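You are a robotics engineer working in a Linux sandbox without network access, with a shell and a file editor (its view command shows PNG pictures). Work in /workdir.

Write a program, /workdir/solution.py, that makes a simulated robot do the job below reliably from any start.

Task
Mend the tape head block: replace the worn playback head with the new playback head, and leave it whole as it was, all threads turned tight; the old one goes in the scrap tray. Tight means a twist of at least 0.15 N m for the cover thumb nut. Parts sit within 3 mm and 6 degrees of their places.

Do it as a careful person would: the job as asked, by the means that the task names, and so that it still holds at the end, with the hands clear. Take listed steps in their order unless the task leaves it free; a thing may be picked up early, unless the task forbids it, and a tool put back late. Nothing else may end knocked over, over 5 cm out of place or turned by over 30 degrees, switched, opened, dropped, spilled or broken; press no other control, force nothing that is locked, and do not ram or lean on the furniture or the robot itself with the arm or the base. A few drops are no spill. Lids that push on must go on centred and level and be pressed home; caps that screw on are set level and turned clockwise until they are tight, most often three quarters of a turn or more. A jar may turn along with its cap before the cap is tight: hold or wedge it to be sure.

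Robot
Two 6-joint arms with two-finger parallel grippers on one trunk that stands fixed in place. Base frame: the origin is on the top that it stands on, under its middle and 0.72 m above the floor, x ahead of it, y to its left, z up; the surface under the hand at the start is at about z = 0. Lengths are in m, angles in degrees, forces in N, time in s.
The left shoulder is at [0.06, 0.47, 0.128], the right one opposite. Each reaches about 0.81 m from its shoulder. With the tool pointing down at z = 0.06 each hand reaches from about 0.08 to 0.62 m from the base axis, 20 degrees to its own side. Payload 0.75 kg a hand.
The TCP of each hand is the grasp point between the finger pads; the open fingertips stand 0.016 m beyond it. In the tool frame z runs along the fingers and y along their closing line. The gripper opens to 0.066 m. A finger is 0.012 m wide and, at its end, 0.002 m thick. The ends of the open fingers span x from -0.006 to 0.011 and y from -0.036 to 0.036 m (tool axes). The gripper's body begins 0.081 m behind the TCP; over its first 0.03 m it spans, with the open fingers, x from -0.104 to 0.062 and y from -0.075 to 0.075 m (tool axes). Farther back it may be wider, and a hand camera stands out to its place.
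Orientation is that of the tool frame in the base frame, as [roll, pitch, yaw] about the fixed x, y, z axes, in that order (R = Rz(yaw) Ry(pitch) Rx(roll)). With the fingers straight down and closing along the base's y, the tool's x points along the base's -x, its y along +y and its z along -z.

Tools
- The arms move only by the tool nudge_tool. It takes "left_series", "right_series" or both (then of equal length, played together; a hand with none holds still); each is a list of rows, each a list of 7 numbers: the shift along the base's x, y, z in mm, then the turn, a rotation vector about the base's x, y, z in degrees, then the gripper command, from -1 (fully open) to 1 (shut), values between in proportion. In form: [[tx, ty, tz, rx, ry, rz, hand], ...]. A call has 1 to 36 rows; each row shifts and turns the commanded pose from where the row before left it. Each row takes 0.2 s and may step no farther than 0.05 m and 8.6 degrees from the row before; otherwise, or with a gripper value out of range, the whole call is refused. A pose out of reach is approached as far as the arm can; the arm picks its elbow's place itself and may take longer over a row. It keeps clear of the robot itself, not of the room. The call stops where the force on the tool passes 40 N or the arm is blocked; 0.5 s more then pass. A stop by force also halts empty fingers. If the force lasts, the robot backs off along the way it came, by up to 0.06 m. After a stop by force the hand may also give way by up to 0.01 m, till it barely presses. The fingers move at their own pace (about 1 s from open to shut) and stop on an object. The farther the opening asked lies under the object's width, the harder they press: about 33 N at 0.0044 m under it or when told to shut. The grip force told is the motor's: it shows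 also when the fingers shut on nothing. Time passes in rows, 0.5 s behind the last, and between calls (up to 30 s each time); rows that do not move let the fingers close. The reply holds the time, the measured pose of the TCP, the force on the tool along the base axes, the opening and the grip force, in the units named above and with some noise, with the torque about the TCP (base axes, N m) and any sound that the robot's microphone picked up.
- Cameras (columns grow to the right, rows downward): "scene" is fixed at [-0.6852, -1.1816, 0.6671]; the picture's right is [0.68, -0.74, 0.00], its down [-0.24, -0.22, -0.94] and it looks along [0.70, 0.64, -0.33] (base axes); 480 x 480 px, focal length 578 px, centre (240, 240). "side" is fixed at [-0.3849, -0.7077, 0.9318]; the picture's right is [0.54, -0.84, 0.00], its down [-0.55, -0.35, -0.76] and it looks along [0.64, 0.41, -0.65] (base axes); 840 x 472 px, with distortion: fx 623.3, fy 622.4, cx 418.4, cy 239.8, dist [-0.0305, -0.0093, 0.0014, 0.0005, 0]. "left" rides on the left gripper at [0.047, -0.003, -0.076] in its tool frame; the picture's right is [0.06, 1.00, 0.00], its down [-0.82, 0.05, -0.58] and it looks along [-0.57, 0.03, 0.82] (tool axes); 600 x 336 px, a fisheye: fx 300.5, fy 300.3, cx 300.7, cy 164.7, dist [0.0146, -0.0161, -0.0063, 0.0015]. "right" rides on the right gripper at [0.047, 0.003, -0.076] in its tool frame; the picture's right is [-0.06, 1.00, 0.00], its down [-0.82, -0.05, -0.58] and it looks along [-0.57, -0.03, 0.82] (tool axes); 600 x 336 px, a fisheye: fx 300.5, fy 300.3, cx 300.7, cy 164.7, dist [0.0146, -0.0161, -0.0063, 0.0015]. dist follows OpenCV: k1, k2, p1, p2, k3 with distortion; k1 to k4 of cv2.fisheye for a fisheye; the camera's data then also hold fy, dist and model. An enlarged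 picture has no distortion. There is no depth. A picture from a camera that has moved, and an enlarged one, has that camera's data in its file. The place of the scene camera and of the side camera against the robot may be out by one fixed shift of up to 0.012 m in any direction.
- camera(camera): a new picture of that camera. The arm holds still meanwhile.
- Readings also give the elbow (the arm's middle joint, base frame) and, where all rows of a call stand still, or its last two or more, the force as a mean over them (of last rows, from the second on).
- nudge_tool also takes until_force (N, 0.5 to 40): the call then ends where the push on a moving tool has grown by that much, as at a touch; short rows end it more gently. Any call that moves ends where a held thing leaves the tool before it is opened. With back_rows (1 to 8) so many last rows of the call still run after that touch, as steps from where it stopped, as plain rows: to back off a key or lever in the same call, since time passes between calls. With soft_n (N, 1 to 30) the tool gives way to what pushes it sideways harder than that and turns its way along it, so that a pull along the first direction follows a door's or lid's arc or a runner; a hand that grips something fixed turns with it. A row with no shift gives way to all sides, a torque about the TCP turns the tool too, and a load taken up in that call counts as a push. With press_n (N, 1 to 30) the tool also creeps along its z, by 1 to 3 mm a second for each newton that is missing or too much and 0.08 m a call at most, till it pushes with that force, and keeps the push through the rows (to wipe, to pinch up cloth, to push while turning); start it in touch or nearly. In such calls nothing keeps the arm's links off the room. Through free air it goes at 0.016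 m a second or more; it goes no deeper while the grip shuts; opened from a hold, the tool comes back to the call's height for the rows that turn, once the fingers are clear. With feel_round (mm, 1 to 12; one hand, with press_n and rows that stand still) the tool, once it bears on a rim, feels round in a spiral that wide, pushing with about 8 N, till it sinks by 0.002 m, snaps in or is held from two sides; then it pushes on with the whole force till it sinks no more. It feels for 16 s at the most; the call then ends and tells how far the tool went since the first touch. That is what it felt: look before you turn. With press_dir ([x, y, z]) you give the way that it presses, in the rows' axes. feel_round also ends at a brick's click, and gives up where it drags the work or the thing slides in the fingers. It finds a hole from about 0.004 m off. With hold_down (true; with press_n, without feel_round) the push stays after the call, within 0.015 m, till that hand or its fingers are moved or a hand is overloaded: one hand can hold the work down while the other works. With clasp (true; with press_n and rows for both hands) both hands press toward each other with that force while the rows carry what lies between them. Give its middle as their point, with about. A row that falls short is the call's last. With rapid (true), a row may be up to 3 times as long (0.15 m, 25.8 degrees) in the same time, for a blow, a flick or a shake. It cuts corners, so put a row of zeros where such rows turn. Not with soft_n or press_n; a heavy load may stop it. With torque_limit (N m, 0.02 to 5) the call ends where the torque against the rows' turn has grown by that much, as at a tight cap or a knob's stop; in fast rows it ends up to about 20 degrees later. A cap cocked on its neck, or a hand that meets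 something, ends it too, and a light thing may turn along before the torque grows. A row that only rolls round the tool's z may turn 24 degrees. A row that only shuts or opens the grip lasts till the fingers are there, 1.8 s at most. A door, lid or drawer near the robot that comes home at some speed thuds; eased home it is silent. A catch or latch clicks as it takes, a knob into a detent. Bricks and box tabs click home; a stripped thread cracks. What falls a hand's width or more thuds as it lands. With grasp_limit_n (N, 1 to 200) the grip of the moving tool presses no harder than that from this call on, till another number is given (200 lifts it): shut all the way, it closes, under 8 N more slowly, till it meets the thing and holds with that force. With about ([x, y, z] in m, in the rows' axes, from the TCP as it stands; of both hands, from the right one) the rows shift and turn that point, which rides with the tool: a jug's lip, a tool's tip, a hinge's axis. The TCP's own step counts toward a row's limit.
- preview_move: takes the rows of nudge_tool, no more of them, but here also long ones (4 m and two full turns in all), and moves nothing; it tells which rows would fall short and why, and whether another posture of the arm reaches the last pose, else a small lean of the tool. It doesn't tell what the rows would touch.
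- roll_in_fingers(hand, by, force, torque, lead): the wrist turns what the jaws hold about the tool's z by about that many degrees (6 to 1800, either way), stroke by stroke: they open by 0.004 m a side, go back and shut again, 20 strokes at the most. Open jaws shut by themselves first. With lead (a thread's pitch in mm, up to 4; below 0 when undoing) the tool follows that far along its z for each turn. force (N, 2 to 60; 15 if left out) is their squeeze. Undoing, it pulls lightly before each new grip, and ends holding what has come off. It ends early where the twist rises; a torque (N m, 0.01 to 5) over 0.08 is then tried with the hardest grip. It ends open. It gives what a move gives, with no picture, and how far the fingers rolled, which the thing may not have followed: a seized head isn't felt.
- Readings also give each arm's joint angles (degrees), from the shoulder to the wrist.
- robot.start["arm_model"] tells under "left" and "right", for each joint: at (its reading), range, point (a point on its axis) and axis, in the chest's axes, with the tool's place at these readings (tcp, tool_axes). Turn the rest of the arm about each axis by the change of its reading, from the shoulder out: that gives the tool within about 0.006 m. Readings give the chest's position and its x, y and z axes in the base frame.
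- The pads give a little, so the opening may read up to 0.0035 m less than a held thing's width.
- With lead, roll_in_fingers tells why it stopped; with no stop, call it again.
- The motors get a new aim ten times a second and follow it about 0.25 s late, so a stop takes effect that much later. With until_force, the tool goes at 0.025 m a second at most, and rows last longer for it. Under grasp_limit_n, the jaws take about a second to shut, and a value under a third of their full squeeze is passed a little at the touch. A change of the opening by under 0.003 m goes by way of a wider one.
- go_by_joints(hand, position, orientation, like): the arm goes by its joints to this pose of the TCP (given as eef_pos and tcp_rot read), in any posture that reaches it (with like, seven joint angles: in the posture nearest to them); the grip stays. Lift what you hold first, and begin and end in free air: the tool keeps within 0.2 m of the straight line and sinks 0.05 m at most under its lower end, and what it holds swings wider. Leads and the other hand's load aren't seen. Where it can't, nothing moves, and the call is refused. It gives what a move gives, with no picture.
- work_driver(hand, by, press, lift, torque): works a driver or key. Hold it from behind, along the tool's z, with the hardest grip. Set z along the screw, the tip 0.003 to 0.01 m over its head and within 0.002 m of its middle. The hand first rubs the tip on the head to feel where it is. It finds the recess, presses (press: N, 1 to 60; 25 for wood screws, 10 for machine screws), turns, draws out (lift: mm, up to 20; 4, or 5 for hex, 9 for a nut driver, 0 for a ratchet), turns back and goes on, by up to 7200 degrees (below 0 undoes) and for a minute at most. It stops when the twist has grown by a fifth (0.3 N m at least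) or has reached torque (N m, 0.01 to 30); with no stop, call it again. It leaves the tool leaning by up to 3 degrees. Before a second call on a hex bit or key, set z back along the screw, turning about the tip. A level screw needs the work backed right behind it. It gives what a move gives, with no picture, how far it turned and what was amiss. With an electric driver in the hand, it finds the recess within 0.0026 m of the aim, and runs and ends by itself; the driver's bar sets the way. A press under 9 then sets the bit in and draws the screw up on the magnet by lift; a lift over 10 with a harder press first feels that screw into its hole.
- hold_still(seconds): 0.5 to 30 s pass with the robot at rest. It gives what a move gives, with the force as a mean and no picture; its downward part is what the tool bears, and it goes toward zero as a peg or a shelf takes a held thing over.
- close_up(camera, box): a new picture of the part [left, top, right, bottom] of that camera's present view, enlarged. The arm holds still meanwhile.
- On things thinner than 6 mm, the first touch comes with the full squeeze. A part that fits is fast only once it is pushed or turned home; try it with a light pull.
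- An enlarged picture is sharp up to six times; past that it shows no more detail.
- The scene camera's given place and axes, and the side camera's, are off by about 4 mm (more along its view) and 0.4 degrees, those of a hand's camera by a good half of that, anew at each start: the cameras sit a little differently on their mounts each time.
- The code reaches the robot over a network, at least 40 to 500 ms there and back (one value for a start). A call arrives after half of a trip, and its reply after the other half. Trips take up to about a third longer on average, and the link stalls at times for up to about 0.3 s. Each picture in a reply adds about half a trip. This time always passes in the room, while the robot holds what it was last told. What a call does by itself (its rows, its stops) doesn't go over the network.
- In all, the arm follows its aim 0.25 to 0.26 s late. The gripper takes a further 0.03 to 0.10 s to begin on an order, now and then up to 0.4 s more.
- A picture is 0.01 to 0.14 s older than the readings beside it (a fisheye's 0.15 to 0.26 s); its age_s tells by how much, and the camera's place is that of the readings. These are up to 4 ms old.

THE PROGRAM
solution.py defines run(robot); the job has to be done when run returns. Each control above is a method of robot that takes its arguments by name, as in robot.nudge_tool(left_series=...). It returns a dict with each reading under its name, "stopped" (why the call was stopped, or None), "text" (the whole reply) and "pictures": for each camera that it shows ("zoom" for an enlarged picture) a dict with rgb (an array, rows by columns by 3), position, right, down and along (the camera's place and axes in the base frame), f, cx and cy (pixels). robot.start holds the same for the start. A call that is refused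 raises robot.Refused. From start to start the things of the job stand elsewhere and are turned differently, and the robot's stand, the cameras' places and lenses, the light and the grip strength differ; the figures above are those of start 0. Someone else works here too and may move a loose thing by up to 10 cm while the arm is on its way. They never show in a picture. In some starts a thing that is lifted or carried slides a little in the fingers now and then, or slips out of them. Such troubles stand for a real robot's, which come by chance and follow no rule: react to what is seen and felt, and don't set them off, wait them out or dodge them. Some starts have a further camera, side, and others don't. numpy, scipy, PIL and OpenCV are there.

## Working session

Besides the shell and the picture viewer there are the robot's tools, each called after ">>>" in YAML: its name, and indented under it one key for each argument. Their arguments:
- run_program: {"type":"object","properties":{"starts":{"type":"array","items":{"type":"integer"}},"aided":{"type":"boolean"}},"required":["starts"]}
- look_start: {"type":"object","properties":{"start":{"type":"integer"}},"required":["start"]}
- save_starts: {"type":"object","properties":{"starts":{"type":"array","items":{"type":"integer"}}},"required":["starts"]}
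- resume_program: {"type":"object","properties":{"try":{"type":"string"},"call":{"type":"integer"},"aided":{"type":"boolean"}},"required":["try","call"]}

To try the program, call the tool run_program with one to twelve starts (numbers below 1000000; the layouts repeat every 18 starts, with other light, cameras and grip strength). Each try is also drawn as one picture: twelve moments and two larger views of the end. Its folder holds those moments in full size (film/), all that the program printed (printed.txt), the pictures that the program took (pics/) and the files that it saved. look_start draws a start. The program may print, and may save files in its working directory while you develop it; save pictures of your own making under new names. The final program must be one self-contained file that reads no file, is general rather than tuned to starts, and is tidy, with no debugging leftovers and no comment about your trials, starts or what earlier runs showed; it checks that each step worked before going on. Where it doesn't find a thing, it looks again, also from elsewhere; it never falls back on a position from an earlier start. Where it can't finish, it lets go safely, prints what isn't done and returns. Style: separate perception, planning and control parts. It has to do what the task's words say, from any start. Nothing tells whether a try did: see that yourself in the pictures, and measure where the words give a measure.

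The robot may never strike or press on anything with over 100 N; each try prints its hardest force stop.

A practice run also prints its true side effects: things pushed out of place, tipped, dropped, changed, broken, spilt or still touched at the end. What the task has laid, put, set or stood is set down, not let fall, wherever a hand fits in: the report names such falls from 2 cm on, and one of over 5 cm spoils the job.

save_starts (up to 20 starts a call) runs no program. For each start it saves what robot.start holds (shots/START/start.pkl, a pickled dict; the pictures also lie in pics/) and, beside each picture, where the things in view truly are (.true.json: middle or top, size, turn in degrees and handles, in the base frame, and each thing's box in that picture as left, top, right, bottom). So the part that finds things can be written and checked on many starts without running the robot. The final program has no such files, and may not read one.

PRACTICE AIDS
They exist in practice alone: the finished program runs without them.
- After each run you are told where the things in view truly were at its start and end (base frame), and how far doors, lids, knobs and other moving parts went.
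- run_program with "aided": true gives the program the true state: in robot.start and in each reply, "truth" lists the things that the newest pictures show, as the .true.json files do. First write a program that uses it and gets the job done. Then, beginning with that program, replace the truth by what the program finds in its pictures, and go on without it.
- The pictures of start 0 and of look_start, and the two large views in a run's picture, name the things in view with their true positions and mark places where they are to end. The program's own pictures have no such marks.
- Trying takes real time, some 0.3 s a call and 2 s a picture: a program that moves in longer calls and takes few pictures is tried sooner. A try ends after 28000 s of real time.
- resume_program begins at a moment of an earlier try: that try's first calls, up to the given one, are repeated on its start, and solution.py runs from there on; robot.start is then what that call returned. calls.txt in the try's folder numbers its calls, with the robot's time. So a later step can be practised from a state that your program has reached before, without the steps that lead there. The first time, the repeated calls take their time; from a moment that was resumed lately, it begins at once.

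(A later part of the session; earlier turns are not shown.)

```bash
cd /workdir && cat dev/new/08_things.py dev/new/09_terrain.py dev/new/10_plan.py
```

```text
@dataclass(eq=False)
class Grip:
    """The tool's pose in a part's frame, how wide the part is there, and how poor a hold that makes."""
    pose: np.ndarray
    width: float
    cost: float = 0.0

    @property
    def from_above(self):
        return self.pose[2, 2] < -0.95


def grips(height, widths, leans):
    """Grips round a point on a part's axis; widths gives the part's width and a cost for each heading of the hand."""
    return [Grip(hand_pose([0, 0, height * MM], heading, lean) @ flat(-3 * MM, 0, -12.5 * MM), width * MM, cost)
            for heading, (width, cost) in widths.items() for lean in leans]


def hand_pose(position, heading, lean=0.0):
    """The tool pointing down, its camera looking along the heading; a lean tips the fingers that way."""
    return frame(position, rot((0, 0, heading)) @ rot((0, -lean, 0)) @ np.diag([-1.0, 1.0, -1.0]))


class Thing:
    """Something on the table; its pose is kept in the world's filter under its name."""

    def __init__(self, name, shape, colour, rests=(((0, 0, 0), 360),)):
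        """Each rest is a turn that lays the thing on one of its faces, and the yaw after which it then looks alike."""
        self.name, self.shape, self.colour = name, shape, colour
        self.state, self.last_seen = 'lost', None
        self.rests = []
        for turn, period in rests:
            corners = shape.corners @ rot(turn).T
            low, high = corners.min(0), corners.max(0)
            self.rests.append((frame(-np.append((low + high)[:2] / 2, low[2] * any(turn)), rot(turn)), period))

    @property
    def size(self):
        return np.ptp(self.shape.corners, axis=0)

    @property
    def middle(self):
        return self.shape.corners.min(0) + self.size / 2

    def lies(self):
        """The poses about the origin that a picture can tell apart."""
        step = np.clip(np.degrees(8 * MM / self.size.max()), 4, 10)
        return [flat(0, 0, 0, yaw) @ rest for rest, period in self.rests for yaw in np.arange(0, period, step)]


class Part(Thing):
    """A thing that the hands move. It is seated on the block, loose on the table, held or lost."""

    def __init__(self, name, shape, colour, rests, holds, seat, depth):
        """The depth is how far above its seat the part first meets the block."""
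        super().__init__(name, shape, colour, rests)
        self.grips, self.seat, self.depth = holds, flat(*np.array(seat) * MM), depth * MM
        self.state, self.offset = 'seated', np.eye(4)

    @property
    def rise(self):
        """How far above its seat the part is while it is on the block."""
        return self.offset[2, 3]


class Bench:
    """The things of the job and what is known of them."""

    def __init__(self):
        self.world = World()
        any_face = [(turn, 360) for turn in ((0, 0, 0), (90, 0, 0), (-90, 0, 0), (0, 90, 0), (0, -90, 0), (180, 0, 0))]
        leans = (0, 25, -25, 40, -40, 90, -90, 140, -140, 180)
        head_grips = grips(22.5, {90: (21, 0), -90: (21, 0), 0: (21, 2), 180: (21, 2)}, leans)
        self.worn, self.new = (Part(name, head_shape(), colour, any_face, head_grips, (PLAY, 0, 19), 7)
                               for name, colour in (('worn head', 'brown'), ('new head', 'blue')))
        self.new.state = 'lost'
        shield_grips = grips(31.5, {90: (30, 0), -90: (30, 0), 0: (30, 2), 180: (30, 2)}, leans)
        self.shield = Part('hum shield', shield_shape(), 'brass', any_face, shield_grips, (PLAY, 0, 17), 34)
        cover_grips = grips(10.5, {0: (15, 0), 180: (15, 0)}, (0, 25, -25))
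        self.cover = Part('cover', cover_shape(), 'teal', [((0, 0, 0), 180)], cover_grips, (0, 0, 58), 16)
        nut_grips = grips(8.5, {heading: (20.5, 0) for heading in range(0, 360, 30)}, (0, 40, -40, 90, -90))
        self.nuts = [Part(name, nut_shape(), None, [((0, 0, 0), 1), ((90, 0, 0), 180)], nut_grips, (x, 0, 62), 12)
                     for name, x in zip(('first nut', 'second nut'), STUDS)]
        self.parts = [self.worn, self.new, self.shield, self.cover, *self.nuts]
        self.tray = Thing('scrap tray', tray_shape(), 'red', [((0, 0, 0), 180)])
        self.plate = plate_shape()
        self.block = Thing('head block', self.plate, 'teal')
        self.rebuild()

    def rebuild(self):
        """Makes the block's shape that of the plate with the parts that are on it now."""
        self.block.shape = self.block_without(None)

    def block_without(self, absent):
        shape = Shape(self.plate.spacing / MM).add(self.plate, np.eye(4))
        for part in self.parts:
            if part.state == 'seated' and part is not absent:
                shape.add(part.shape, part.seat @ part.offset, painted=part is self.cover)
        return shape

    def mark(self, thing, state, offset=np.eye(4)):
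        thing.state, thing.offset = state, offset
        self.rebuild()

    def lose(self, thing, pose):
        """Notes that a thing has to be looked for, and where it was last."""
        thing.last_seen = pose
        self.mark(thing, 'lost')

    def pose(self, thing):
        if thing.state == 'seated':
            return self.world[self.block.name] @ thing.seat @ thing.offset
        return self.world[thing.name]

    def standing(self):
        """The things whose places on the table are known."""
        return [thing for thing in (self.block, self.tray, *self.parts) if thing.state == 'loose']
class Terrain:
    """Maps of the table top: where it is bare, and how high things may stand on it."""
    CELL = 4 * MM
    ORIGIN = np.array([-0.24, -0.8])
    POINTS = plane_grid(ORIGIN[0] + CELL * np.arange(270), ORIGIN[1] + CELL * np.arange(401), 0.0)

    def __init__(self, bench, shoulders):
        self.bench = bench
        self.robot = np.where(self.distance_to((0, 0)) < 0.04, 1.0, 0.0)
        for shoulder in shoulders:
            self.robot[self.distance_to(shoulder) < 0.06] = 0.2
        self.bare, self.explained = np.zeros((2, *self.robot.shape), bool)
        self.ceiling = np.zeros(self.robot.shape)

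    def distance_to(self, point):
        return np.linalg.norm(self.POINTS[..., :2] - point[:2], axis=2)

    def distances(self, mask):
        """How far each cell lies from the nearest one in the mask."""
        return ndimage.distance_transform_edt(~mask) * self.CELL

    def closed(self, mask, radius):
        """The mask with the gaps filled that a disc of this radius does not fit into."""
        return self.distances(self.distances(mask) > radius) > radius

    def cells(self, points):
        """The indices of the cells under the points."""
        return tuple(np.clip(np.rint((points[..., k] - self.ORIGIN[k]) / self.CELL), 0, size - 1).astype(np.int32)
                     for k, size in enumerate(self.robot.shape))

    def chart(self, looks):
        """Sorts the cells by their colours into bare table, flat things, dark surroundings and what may be tall."""
        table, low, bright, seen = np.zeros((4, *self.robot.shape), bool)
        for look in looks:
            layers = [look.colour('table'), look.colour('red') + look.colour('wood'),
                      look.light / np.float32(1.4 * look.limb.table_colour[2])]
            values, shown = look.at(np.dstack(layers), self.POINTS)
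            seen |= shown
            for mask, value in zip((table, low, bright), np.moveaxis(values, 2, 0)):
                mask |= ndimage.binary_opening(shown & (value > 0.5), np.ones((3, 3)))
        patches, _ = ndimage.label(ndimage.binary_opening(table, np.ones((5, 5))))
        self.bare = patches == 1 + np.bincount(patches.ravel(), minlength=2)[1:].argmax()
        low = ndimage.binary_fill_holes(self.distances(low) < 0.01)
        tall = self.closed(bright & ~self.bare & ~low | ~seen & (self.POINTS[..., 0] > 0.3), 0.05)
        self.ceiling = np.select([self.bare, low, tall], [0.0, 0.02, 0.27], 0.08)

    def relief(self, things):
        """The heights of some things whose places are known."""
        heights = np.zeros(self.robot.shape)
        for thing in things:
            for *_, corners in thing.shape.solids:
                corners = apply(self.bench.pose(thing), corners)
                outline = cv2.convexHull(np.column_stack(self.cells(corners)[::-1]))
                heights = np.maximum(heights, cv2.fillConvexPoly(0 * heights, outline, corners[:, 2].max()))
        return heights

    def explain(self, thing):
        """Puts down to a thing that has been found whatever the pictures showed around it."""
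        self.explained |= self.distances(self.relief([thing]) > 0) < 0.015 + thing.size[2] / 2

    def occupy(self, point):
        """Notes that something lies here."""
        self.bare &= self.distance_to(point) > 0.03

    def known(self, without=()):
        """The heights of the things of the job."""
        return self.relief([thing for thing in self.bench.standing() if thing not in without])

    def feared(self):
        """The heights of all else, taking it to rise steeply from its rim."""
        depth = self.distances(self.bare | self.explained)
        return np.minimum(self.ceiling, 0.02 + 4 * depth) * (depth > 0)

    def room(self, without=()):
        """How far each cell lies from anything that is not bare table."""
        return self.distances(~self.bare | (self.robot + self.known(without) > 0))

    def leads(self, thing, looks):
        """The places, likeliest first, where the pictures show a patch of the thing's size, at best of its colour."""
        points = self.POINTS + UP * thing.size[2] * 0.7
        allowed = (self.distances(self.closed(self.bare, 0.09)) < 0.015) & (self.known([thing]) < 0.02)
        size = np.sqrt(thing.size[0] * thing.size[1]) / self.CELL
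        scores = np.zeros(self.robot.shape)
        for look in looks:
            likeness = 0.2 * look.colour(None) * (1 - look.colour('wood')) + 0.8 * look.colour(thing.colour)
            likeness, shown = look.at(cv2.GaussianBlur(likeness, (0, 0), 1.5), points)
            inner, outer = (ndimage.gaussian_filter(likeness * shown, size * share) for share in (0.25, 0.8))
            scores = np.maximum(scores, (inner - 2 * outer) * allowed)
        peaks = (scores == ndimage.maximum_filter(scores, int(size) + 15)) & (scores > 0.02)
        return points[peaks][np.argsort(-scores[peaks])]
# ======================================================================================================================
# Planning
# ======================================================================================================================

def hand_points(gap):
    """Points on the outside of the hand, in the tool's frame."""
    fingers = np.unique(np.vstack(list(finger_points(gap, FINGER_PIECES[:1], 3))).round(5), axis=0)
    ring = circle(2, sides=20)
    body = ring * np.where(ring[:, :1] < 0, [104, 75], [62, 75])
    rest = [at_height(body * share, -81) for share in (0.4, 0.7, 1)]
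    rest += [at_height(body, -111), at_height(ring[::2] * 60, -160), at_height(ring[::2] * 50, -220)]
    return np.vstack([fingers, np.vstack(rest) * MM])


def outline_points(shape):
    return np.vstack([shape.corners, shape.edges[::6, :3]])


def carried(poses, points):
    """The points as each of many poses carries them."""
    poses = np.asarray(poses, np.float32)
    return points.astype(np.float32) @ poses[:, :3, :3].transpose(0, 2, 1) + poses[:, None, :3, 3]


def excess(value, scale):
    """A cost that sets in where the value passes zero."""
    return (np.maximum(value, 0) / scale) ** 2


def within_reach(chain, pose, radius=np.inf):
    """The pose, moved toward the shoulder if the wrist would lie beyond the radius or stretch the arm."""
    wrist = chain.wrist(pose)
    radius = min(radius, np.sqrt(max(chain.span(15) ** 2 - wrist[2] ** 2, 0.01)))
    return flat(*wrist[:2] * min(0.0, radius / np.linalg.norm(wrist[:2]) - 1)) @ pose


def joint_line(chain, vias):
    """Joint angles in small steps along straight lines through the given ones."""
    track = [vias[0]]
    for start, end in zip(vias, vias[1:]):
        distance, angle = apart(chain.forward(start), chain.forward(end))
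        count = int(max(distance / 0.012, angle / 5, np.abs(end - start).max() / 5)) + 1
        track += list(np.linspace(start, end, count + 1)[1:])
    return np.array(track)


def paced(chain, track):
    """Joint angles along a track at the pace of the rows, slower up and down than across."""
    poses = [chain.forward(angles) for angles in track]
    steps = [max(np.linalg.norm((b - a)[:3, 3] / [0.036, 0.036, 0.02]), apart(a, b)[1] / 7.5, 1e-6)
             for a, b in zip(poses, poses[1:])]
    clock = np.cumsum([0] + steps)
    times = np.linspace(0, clock[-1], int(clock[-1]) + 2)[1:]
    return np.column_stack([np.interp(times, clock, joint) for joint in np.transpose(track)])


@dataclass
class Goals:
    """Poses for a part, what each of them costs, and whether they lie on the block."""
    poses: np.ndarray
    costs: np.ndarray
    on_block: bool = False


@dataclass
class Move:
    """The next carry of a part: by which arm and grip, to which pose, and whether that is a goal or a halt."""
    limb: Limb
    grip: Grip
    pose: np.ndarray
    final: bool


class Planner:
    """Chooses arms, grips, places, viewpoints and routes by their cost in reach and nearness to things."""
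    HANDLING = 8.0  # the cost of setting a part down and taking it up again
    CARRYING = 5.0  # the cost of a metre

    def __init__(self, bench, terrain, limbs):
        self.bench, self.terrain, self.limbs = bench, terrain, limbs
        self.failures = []

    def maps(self, without=()):
        return ndimage.maximum_filter(self.terrain.known(without), 3) + self.terrain.robot, self.terrain.feared()

    @staticmethod
    def strain(limb, tools):
        """The cost of the arm's postures for the tool's poses; infinite out of reach."""
        angles = limb.chain.inverse(tools)
        leeway = limb.chain.leeway(angles)
        cost = excess([20, 15, 32, 20, 25, 25] - leeway, 10).sum(-1) + (angles[..., 3] / 60) ** 2
        return np.where(leeway.min(-1) < 7, np.inf, cost + (angles[..., 5] / 200) ** 2)

    def effort(self, limb, tools, gap, maps, margin=5 * MM):
        """The cost of the tool's poses; infinite where the arm cannot take them or the hand would hit something."""
        costs = self.strain(limb, tools)
        chosen = np.isfinite(costs)
        points = carried(tools[chosen], hand_points(gap))
        cells = self.terrain.cells(points)
        known, feared = ((layer[cells] - points[..., 2]).max(1) for layer in maps)
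        costs[chosen] += np.where(known > 0, np.inf, excess(known + margin, margin) + excess(feared + 0.02, 0.025))
        for side, failed in self.failures:
            if side == limb.side:
                miss = np.sum(((tools - failed)[:, :3] / [0.6, 0.6, 0.6, 0.03]) ** 2, (1, 2))
                costs += 5 * np.exp(-miss)
        return costs

    def handling(self, part, poses, options, on_block):
        """The cost of taking up or setting down the part at each of the poses with each arm and grip."""
        maps = self.maps([part, self.bench.block] if on_block else [part])
        costs = np.full((len(poses), len(options)), np.inf)
        for column, (limb, grip) in enumerate(options):
            tools = poses @ grip.pose
            chosen = (np.abs(tools[:, 2, 1]) < 0.3) & (tools[:, 2, 2] < -0.55)
            if chosen.any() and (not on_block or grip.from_above and grip.cost < 1):
                tools = tools[chosen]
                clear = raised(tools, part.depth + 0.02) if on_block else drawn_back(tools, 0.04)
                costs[chosen, column] = (self.effort(limb, tools, grip.width + 0.014, maps) + self.strain(limb, clear)
                                         + 4 * (1 + tools[:, 2, 2]) + grip.cost / 2)
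        return costs

    def sites(self, part, rests):
        """Poses in which the part can lie on bare table."""
        room = self.terrain.room([part])
        spots = self.terrain.POINTS[::9, ::9][room[::9, ::9] > 0.035]
        reach = np.min([np.linalg.norm((spots - limb.chain.shoulder)[:, :2], axis=1) for limb in self.limbs], 0)
        lies = [flat(0, 0, 0, yaw) @ rest for rest, _ in rests for yaw in range(0, 360, 30)]
        poses = np.array([frame(spot) for spot in spots[reach < 0.58]]).reshape(-1, 1, 4, 4) @ lies
        poses = poses.reshape(-1, 4, 4)
        clearance = room[self.terrain.cells(carried(poses, outline_points(part.shape)[::3]))].min(1)
        fits = clearance > 0.02
        return Goals(poses[fits], excess(0.06 - clearance[fits], 0.015))

    def aside(self, part):
        """Places for a part until it is needed again, out of the ground that both arms reach."""
        sites = self.sites(part, part.rests[:1])
        spots = sites.poses[:, :3, 3]
        farther = np.max([np.linalg.norm((spots - limb.chain.shoulder)[:, :2], axis=1) for limb in self.limbs], 0)
        return Goals(sites.poses, sites.costs + np.minimum(excess(0.7 - farther, 0.08), 2.0))

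    def in_tray(self, part):
        tray = self.bench.pose(self.bench.tray)
        offsets = [(x, y, yaw) for x in (-0.02, 0, 0.02) for y in (-0.012, 0, 0.012) for yaw in range(0, 360, 30)]
        poses = [tray @ flat(x, y, 4 * MM, yaw) for x, y, yaw in offsets]
        return Goals(np.array(poses), np.array([np.hypot(x, y) / 0.02 for x, y, _ in offsets]))

    def on_seat(self, part):
        seat = self.bench.pose(self.bench.block) @ part.seat
        poses = [seat @ flat(0, 0, 0, yaw) for yaw in (range(0, 360, 15) if part in self.bench.nuts else [0])]
        return Goals(np.array(poses), np.zeros(len(poses)), on_block=True)

    def next_move(self, part, source, goals, hold=None):
        """The first carry of the cheapest way to a goal, with up to two halts for a new grip or the other arm."""
        options = [(limb, grip) for limb in self.limbs for grip in part.grips] + ([hold] if hold else [])
        if hold:
            take = np.append(np.full(len(options) - 1, np.inf), 0.0)
        else:
            take = self.handling(part, source[None], options, part.state == 'seated')[0]

        def way(start, ends):
            return self.CARRYING * np.linalg.norm(ends[..., :2, 3] - start[..., :2, 3], axis=-1)

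        def best(costs, poses, final):
            row, column = np.unravel_index(costs.argmin(), costs.shape)
            return costs[row, column], Move(*options[column], poses[row], final)

        if not len(goals.poses):
            raise Trouble(f'there is no room for the {part.name}')
        arrive = self.handling(part, goals.poses, options, goals.on_block) + goals.costs[:, None]
        choices = [best(take + arrive + way(source, goals.poses)[:, None], goals.poses, True)]
        for rests, enough in ((part.rests[:1], 2 * self.HANDLING), (part.rests[:5], 4 * self.HANDLING)):
            sites = self.sites(part, rests) if min(cost for cost, _ in choices) > enough else None
            if sites is None or not len(sites.poses):
                continue
            use, halt = self.handling(part, sites.poses, options, False), sites.costs + self.HANDLING
            onward = (use + arrive.min(0)).min(1) + way(goals.poses[arrive.min(1).argmin()], sites.poses)
            onward = np.minimum(onward, (use + (use + (halt + onward)[:, None]).min(0)).min(1))
            choices.append(best(take + use + (halt + onward + way(source, sites.poses))[:, None], sites.poses, False))
        cost, move = min(choices, key=lambda choice: choice[0])
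        if not np.isfinite(cost):
            raise Trouble(f'no arm can take the {part.name} to its place')
        return move

    def turning(self, nut, turn):
        """The arm, and the tool's pose in the nut's frame, from which it best rolls by the turn about the nut."""
        starts = np.array([hand_pose([0, 0, 21 * MM], heading) for heading in range(0, 360, 10)])
        maps, choices = self.maps([self.bench.block]), []
        for limb in self.limbs:
            tools = self.bench.pose(nut) @ starts
            costs = np.mean([self.effort(limb, tools @ flat(0, 0, 0, roll), 0.03, maps) for roll in
                             np.linspace(0, turn, 12)], 0) + self.strain(limb, raised(tools, 0.035))
            choices.append((costs.min(), limb, starts[costs.argmin()]))
        cost, limb, start = min(choices, key=lambda choice: choice[0])
        if not np.isfinite(cost):
            raise Trouble(f'no arm can turn the {nut.name}')
        return limb, start

    def viewpoint(self, spot, distance, taken, postures):
        """An arm and a pose from which its camera sees the spot, from another side than in the looks taken.

        The postures give, for each arm that may be used, its joint angles and the cost of using it.
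        """
        ray, camera = np.array([-0.37, 0, 0.93]), np.array([0.047, 0, -0.076])
        ways = np.array([(heading, lean, share) for heading in range(0, 360, 20) for lean in (-25, -10, 5, 20, 35)
                         for share in (1, 1.25, 1.6)])
        tools = np.array([hand_pose(spot, heading, lean) @ frame(-camera - share * distance * ray)
                          for heading, lean, share in ways])
        costs = ((ways[:, 1] - 5) / 20) ** 2 + 8 * (ways[:, 2] - 1)
        for look in taken:
            costs += 8 * np.exp(-np.sum((tools[:, :3, :3] @ ray - unit(spot - look.camera[:3, 3])) ** 2, 1) / 0.5 ** 2)
        maps, choices = self.maps(), []
        for limb, (angles, toll) in postures.items():
            travel = np.abs(limb.chain.inverse(tools) - angles).max(1) / 120
            total = costs + toll + travel + self.effort(limb, tools, 0.066, maps, margin=0.02)
            choices.append((total.min(), limb, tools[total.argmin()]))
        cost, limb, tool = min(choices, key=lambda choice: choice[0])
        if not np.isfinite(cost):
            raise Trouble(f'no camera can be brought over {np.round(spot, 2)}')
        return limb, tool

    def route(self, limb, start, goal, points):
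        """True joint angles, one set a row, that take the points on the tool low but clear over all things."""
        chain, terrain = limb.chain, self.terrain
        heights = np.maximum(ndimage.maximum_filter(np.maximum(terrain.known(), terrain.feared()), 7), 0.02)
        ends = [chain.inverse(start), chain.inverse(goal)]
        choices = []
        for radius in (np.inf, 0.42, 0.28):
            inner = [chain.inverse(within_reach(chain, pose, radius)) for pose in (start, goal)]
            poses = np.array([chain.forward(angles) for angles in joint_line(chain, [ends[0], *inner, ends[1]])])
            cloud = carried(poses, points)
            needed = poses[:, 2, 3] + np.maximum((heights[terrain.cells(cloud)] - cloud[..., 2]).max(1) + 0.015, 0)
            needed = ndimage.maximum_filter1d(needed, 7)
            poses[:, 2, 3] = np.minimum(np.maximum.accumulate(needed), np.maximum.accumulate(needed[::-1])[::-1])
            reached = np.array([within_reach(chain, pose) for pose in poses])
            over = chain.inverse(reached)
            track = np.vstack([joint_line(chain, [ends[0], over[0]]), over, joint_line(chain, [over[-1], ends[1]])])
            cloud = carried(reached, points)
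            brushes = np.any(np.maximum(terrain.robot, heights)[terrain.cells(cloud)] > cloud[..., 2], 1).sum()
            track = paced(chain, track)
            choices.append((len(track) + 5 * brushes + 50 * np.any(chain.leeway(track) < 0), track))
        return min(choices, key=lambda choice: choice[0])[1]
```

```bash
cd /workdir && cat dev/new/11_arm.py dev/new/12_hands.py
```

```text
# ======================================================================================================================
# Control: the arms
# ======================================================================================================================

class Link:
    """The robot's controls, with its newest readings."""

    def __init__(self, robot):
        self.robot, self.readings = robot, robot.start

    def call(self, control, **arguments):
        try:
            reply = getattr(self.robot, control)(**arguments)
        except self.robot.Refused as refusal:
            raise Trouble(f'{control} was refused: {refusal}')
        if 'left_eef_pos' in reply:
            self.readings = reply
        return reply


class Arm:
    """Moves one arm to true poses, making up for the sag and the friction of its joints."""
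    FRICTION = np.array([0.15, 1.05, 0.4, 0.1, 0.2, 0.15])  # degrees by which a turning joint trails its command
    DROOP = np.array([0.0, -2.7, -1.5, 0.0, 0.0, 0.0])  # degrees for each metre of lever
    SMALLEST_STEP = np.array([0.07, 0.13, 0.13, 0.05, 0.05, 0.12])
    OPEN = 66 * MM

    def __init__(self, link, limb):
        self.link, self.limb, self.chain, self.side = link, limb, limb.chain, limb.side
        self.aim, self.aim_known = tool_reading(link.readings, self.side), False
        self.opening = self.OPEN
        self.leads = np.array([-self.FRICTION, self.FRICTION])

    @property
    def angles(self):
        return self.chain.inverse(tool_reading(self.link.readings, self.side))

    @property
    def pose(self):
        return self.limb.tool(self.angles)

    @property
    def gap(self):
        return self.link.readings[self.side + '_finger_gap']

    @property
    def twisting(self):
        """The torque with which the last joint rolls the tool."""
        return -tool_reading(self.link.readings, self.side)[:3, 2] @ self.link.readings[self.side + '_wrist_torque']

    def look(self, wide=False):
        if wide:
            picture = self.link.call('camera', camera=self.side)['pictures'][self.side]
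        else:
            picture = self.link.call('close_up', camera=self.side, box=[100, 0, 500, 336])['pictures']['zoom']
        return Look(picture, self.limb, self.angles, self.gap)

    def command_for(self, angles, way=0):
        """The command that holds the joints at these angles, or drives them there the given way (-1, 0, 1)."""
        lead = self.leads.mean(0) + way * (self.leads[1] - self.leads[0]) / 2
        command = angles + self.DROOP * self.limb.levers(angles) + lead
        return np.clip(command, *self.chain.limits.T)

    def row(self, shift=(0, 0, 0), turn=(0, 0, 0)):
        grip = np.clip(1 - 2 * self.opening / self.OPEN, -1, 1)
        return [*map(float, np.divide(shift, MM)), *map(float, turn), float(grip)]

    def send(self, steps, **options):
        """Plays (joint command, opening) steps, one a row; gives the reason if it was stopped."""
        rows, aims, aim = [], [], self.aim
        for command, self.opening in steps:
            move = untwist(inv(aim) @ self.chain.forward(command))
            only_rolls = np.linalg.norm(move[:3]) < 0.02 * MM and np.linalg.norm(move[3:5]) < 1e-4
            move[:5] *= not only_rolls
            shift, turn = aim[:3, :3] @ move[:3], np.degrees(aim[:3, :3] @ move[3:])
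            count = 1 + int(max(np.linalg.norm(shift) / 0.049, np.linalg.norm(turn) / (23.9 if only_rolls else 8.5)))
            for _ in range(count):
                aim = frame(aim[:3, 3] + shift / count, rot(turn / count) @ aim[:3, :3])
                rows.append(self.row(shift / count, turn / count))
                aims.append(aim)
        for first in range(0, len(rows), 36):
            reply = self.link.call('nudge_tool', **{self.side + '_series': rows[first:first + 36]}, **options)
            start, self.aim = self.aim, aims[first:first + 36][-1]
            if reply['stopped']:
                self._guess_aim(start, on_line='until_force' in options)
                return reply['stopped']
        return None

    def _guess_aim(self, start, on_line):
        """After a stop the command lies at the tool; after a touch it lies level with it on the rows' line."""
        reading, way = tool_reading(self.link.readings, self.side), unit((self.aim - start)[:3, 3])
        self.aim = frame(way * (way @ (reading - self.aim)[:3, 3])) @ self.aim if on_line else reading
        self.aim_known = False

    def find_aim(self):
        """Makes the commanded pose known, as it is not at the start or after a stop. Needs free air."""
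        if not self.aim_known:
            aim = self.chain.forward(self.command_for(self.angles))
            self.link.call('go_by_joints', hand=self.side, position=aim[:3, 3].tolist(),
                           orientation=Rotation.from_matrix(aim[:3, :3]).as_euler('xyz', degrees=True).tolist(),
                           like=self.link.readings[self.side + '_joint angles'])
            self.aim, self.aim_known = aim, True

    def follow(self, track, rest=True, **options):
        """Goes through true joint angles, one set a row; gives the reason if it was stopped."""
        steps, previous, way = [], self.angles, np.zeros(6)
        for angles in map(self.limb.readings_for, track):
            way = np.where(np.abs(angles - previous) > 0.02, np.sign(angles - previous), way)
            steps.append((self.command_for(angles, way), self.opening))
            previous = angles
        steps += [steps[-1], (self.command_for(previous), self.opening)] if rest else [steps[-1]]
        return self.send(steps, **options)

    def line_to(self, pose, pace):
        """True joint angles along the straight way to a pose."""
        start = self.pose
        distance, angle = apart(start, pose)
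        shares = np.linspace(0, 1, int(max(distance / pace, angle / 6)) + 2)[1:]
        track = self.chain.inverse(np.array([start @ twist(untwist(inv(start) @ pose) * share) for share in shares]))
        if self.chain.leeway(track).min() < 0 or np.abs(track[-1] - self.angles).max() > 90:
            raise Trouble(f'the {self.side} arm does not reach {np.round(pose[:3, 3], 3)}')
        return track

    def swing(self, track):
        """Goes along a planned track in free air."""
        self.find_aim()
        self.leads = (self.leads + [-self.FRICTION, self.FRICTION]) / 2
        self._check(self.follow(track), self.chain.forward(track[-1]), 0.02)

    def slide(self, pose, pace=6 * MM):
        """Goes straight to a pose nearby."""
        self._check(self.follow(self.line_to(pose, pace)), pose, 0.012)

    def _check(self, stopped, pose, tolerance):
        distance, angle = apart(self.pose, pose)
        if stopped or distance > tolerance or angle > 8:
            raise Trouble(stopped or f'the {self.side} arm fell short by {distance:.3f} m and {angle:.0f} degrees')

    def touch(self, pose, force, pace=3 * MM):
        """Goes straight toward a pose; tells whether something stopped the tool on the way."""
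        track = self.line_to(pose, pace)
        way = np.sign(self.limb.readings_for(track[-1]) - self.angles)
        stopped = self.send([(self.command_for(self.angles, 0.8 * way), self.opening)])
        return (stopped or self.follow(track, rest=False, until_force=force)) is not None

    def settle(self, pose, across, along, tries=8):
        """Edges the joints on till the tool rests at a pose; the wrist makes up for what the big joints miss."""
        scale = np.concatenate([[across, across, along], np.radians([0.7, 0.7, 0.4]) * max(1, across / (0.5 * MM))])
        for _ in range(tries):
            angles = self.angles
            miss = untwist(inv(self.pose) @ pose) / scale
            if max(np.linalg.norm(miss[:2]), np.abs(miss[2:]).max()) < 1:
                return
            slopes = np.radians(self.chain.jacobian(angles)) / scale[:, None]
            active = np.ones(6, bool)
            for joints in (slice(0, 3), slice(0, 6), slice(0, 0)):
                step = np.linalg.lstsq(slopes * active, miss, rcond=None)[0]
                active[joints] &= np.abs(step[joints]) > self.SMALLEST_STEP[joints]
            way, goal = np.sign(step) * active, angles + step
            commands = [self.command_for(goal, way)] * 2 + [self.command_for(goal)]
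            self._check(self.send([(command, self.opening) for command in commands]), pose, 0.012)
            short = np.clip(goal - self.angles, -0.5, 0.5)
            for joint in np.flatnonzero(active):
                self.leads[int(way[joint] > 0), joint] += 0.8 * short[joint]
            self.leads = np.clip(self.leads, [-0.9 - self.FRICTION, self.FRICTION - 0.9],
                                 [0.9 - self.FRICTION, self.FRICTION + 0.9])

    def feel_round(self):
        """Lets the tool feel round for a way down from the rim that it bears on."""
        self.link.call('nudge_tool', **{self.side + '_series': [self.row()] * 3}, press_n=8, feel_round=3,
                       press_dir=[0, 0, -1])
        self._guess_aim(self.aim, on_line=False)

    def set_fingers(self, opening, **options):
        """Opens or shuts the fingers and waits for them."""
        self.opening = opening
        self.link.call('nudge_tool', **{self.side + '_series': [self.row()]}, **options)

    def roll(self, turn, **options):
        """Turns the last joint alone, the others staying as they were commanded."""
        command = self.chain.inverse(self.aim) + [0, 0, 0, 0, 0, turn]
        self._check(self.send([(command, self.opening)], **options), self.pose, np.inf)

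    def strokes(self, turn, count, squeeze):
        """Turns what lies between the fingers by strokes of the last joint, coming back open each time."""
        rolls = np.linspace(0, turn, int(abs(turn) / 23.5) + 2)
        commands = self.chain.inverse(self.aim) + np.outer(rolls, np.eye(6)[5])
        steps = [(command, 0.0) for command in commands] + [(command, self.opening) for command in commands[::-1]]
        pose = self.pose
        self._check(self.send(steps * count + steps[-1:] * 3, grasp_limit_n=squeeze), pose, 0.012)
class Hands:
    """Both arms: one works, with or without a part in its fingers, while the other waits out of the way."""

    def __init__(self, link, bench, planner):
        self.bench, self.planner = bench, planner
        self.arms = {limb: Arm(link, limb) for limb in planner.limbs}
        self.arm, self.part, self.width = None, None, None

    @staticmethod
    def waiting_pose(arm):
        return hand_pose(arm.chain.shoulder * [1, 0.96, 0] + [0.2, 0, 0.33], 0)

    def withdraw(self):
        """Draws both arms in, and only then swings them aside, so that they cannot meet."""
        for kept in ([0, 5], []):
            for arm in self.arms.values():
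                goal = arm.chain.inverse(self.waiting_pose(arm))
                goal[kept] = arm.angles[kept]
                arm.swing(paced(arm.chain, joint_line(arm.chain, [arm.angles, goal])))

    def use(self, limb):
        if self.arm is not self.arms[limb]:
            self.park()
            self.arm = self.arms[limb]
        return self.arm

    def park(self):
        if self.arm:
            self.go(self.waiting_pose(self.arm))
            self.arm = None

    def go(self, pose):
        """Takes the working hand to a pose through free air."""
        points = hand_points(max(self.arm.gap, self.arm.opening))
        if self.part:
            points = np.vstack([points, apply(self.in_hand, outline_points(self.part.shape))])
        self.arm.swing(self.planner.route(self.arm.limb, self.arm.pose, pose, points))

    def postures(self):
        """For each arm its joint angles and the cost of turning to it."""
        return {limb: (arm.angles, 0 if self.arm in (arm, None) else 4) for limb, arm in self.arms.items()}

    @property
    def in_hand(self):
        """The held part's pose in the tool's frame."""
        return self.bench.world['held']

    @property
    def held_pose(self):
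        return self.arm.pose @ self.in_hand

    def hold(self):
        return (self.arm.limb, Grip(inv(self.in_hand), self.width)) if self.part else None

    def close_on(self, part, grip):
        """Shuts the fingers, which centre the part and set it square between them."""
        shift = untwist(inv(self.arm.pose) @ self.bench.pose(part) @ grip.pose) * [1, 0, 1, 0, 1, 0]
        self.arm.set_fingers(0, grasp_limit_n=30)
        if abs(self.arm.gap - grip.width) > 3.5 * MM:
            gap = self.arm.gap
            self.arm.set_fingers(grip.width + 10 * MM)
            raise Trouble(f'the fingers closed to {gap:.4f} m instead of on the {part.name}')
        pose = twist(shift) @ inv(grip.pose)
        self.bench.world.declare('held', pose, spread((0.8, 0.3, 0.8), (0.5, 1.5, 1.0), inv(pose)))
        self.part, self.width = part, grip.width
        self.bench.mark(part, 'held')

    def still_holding(self):
        """Tells whether a part is in the fingers, and gives it up as lost if it has left them."""
        if self.part and self.arm.gap < self.width - 5 * MM:
            self.bench.lose(self.part, self.held_pose)
            self.part = None
        return self.part is not None

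    def let_go(self, clearance):
        """Opens the fingers by that much and draws them back."""
        self.arm.set_fingers(self.width + clearance)
        self.part = None
        self.back_off()

    def back_off(self):
        self.arm.slide(within_reach(self.arm.chain, drawn_back(self.arm.pose, 0.035)), 8 * MM)
```

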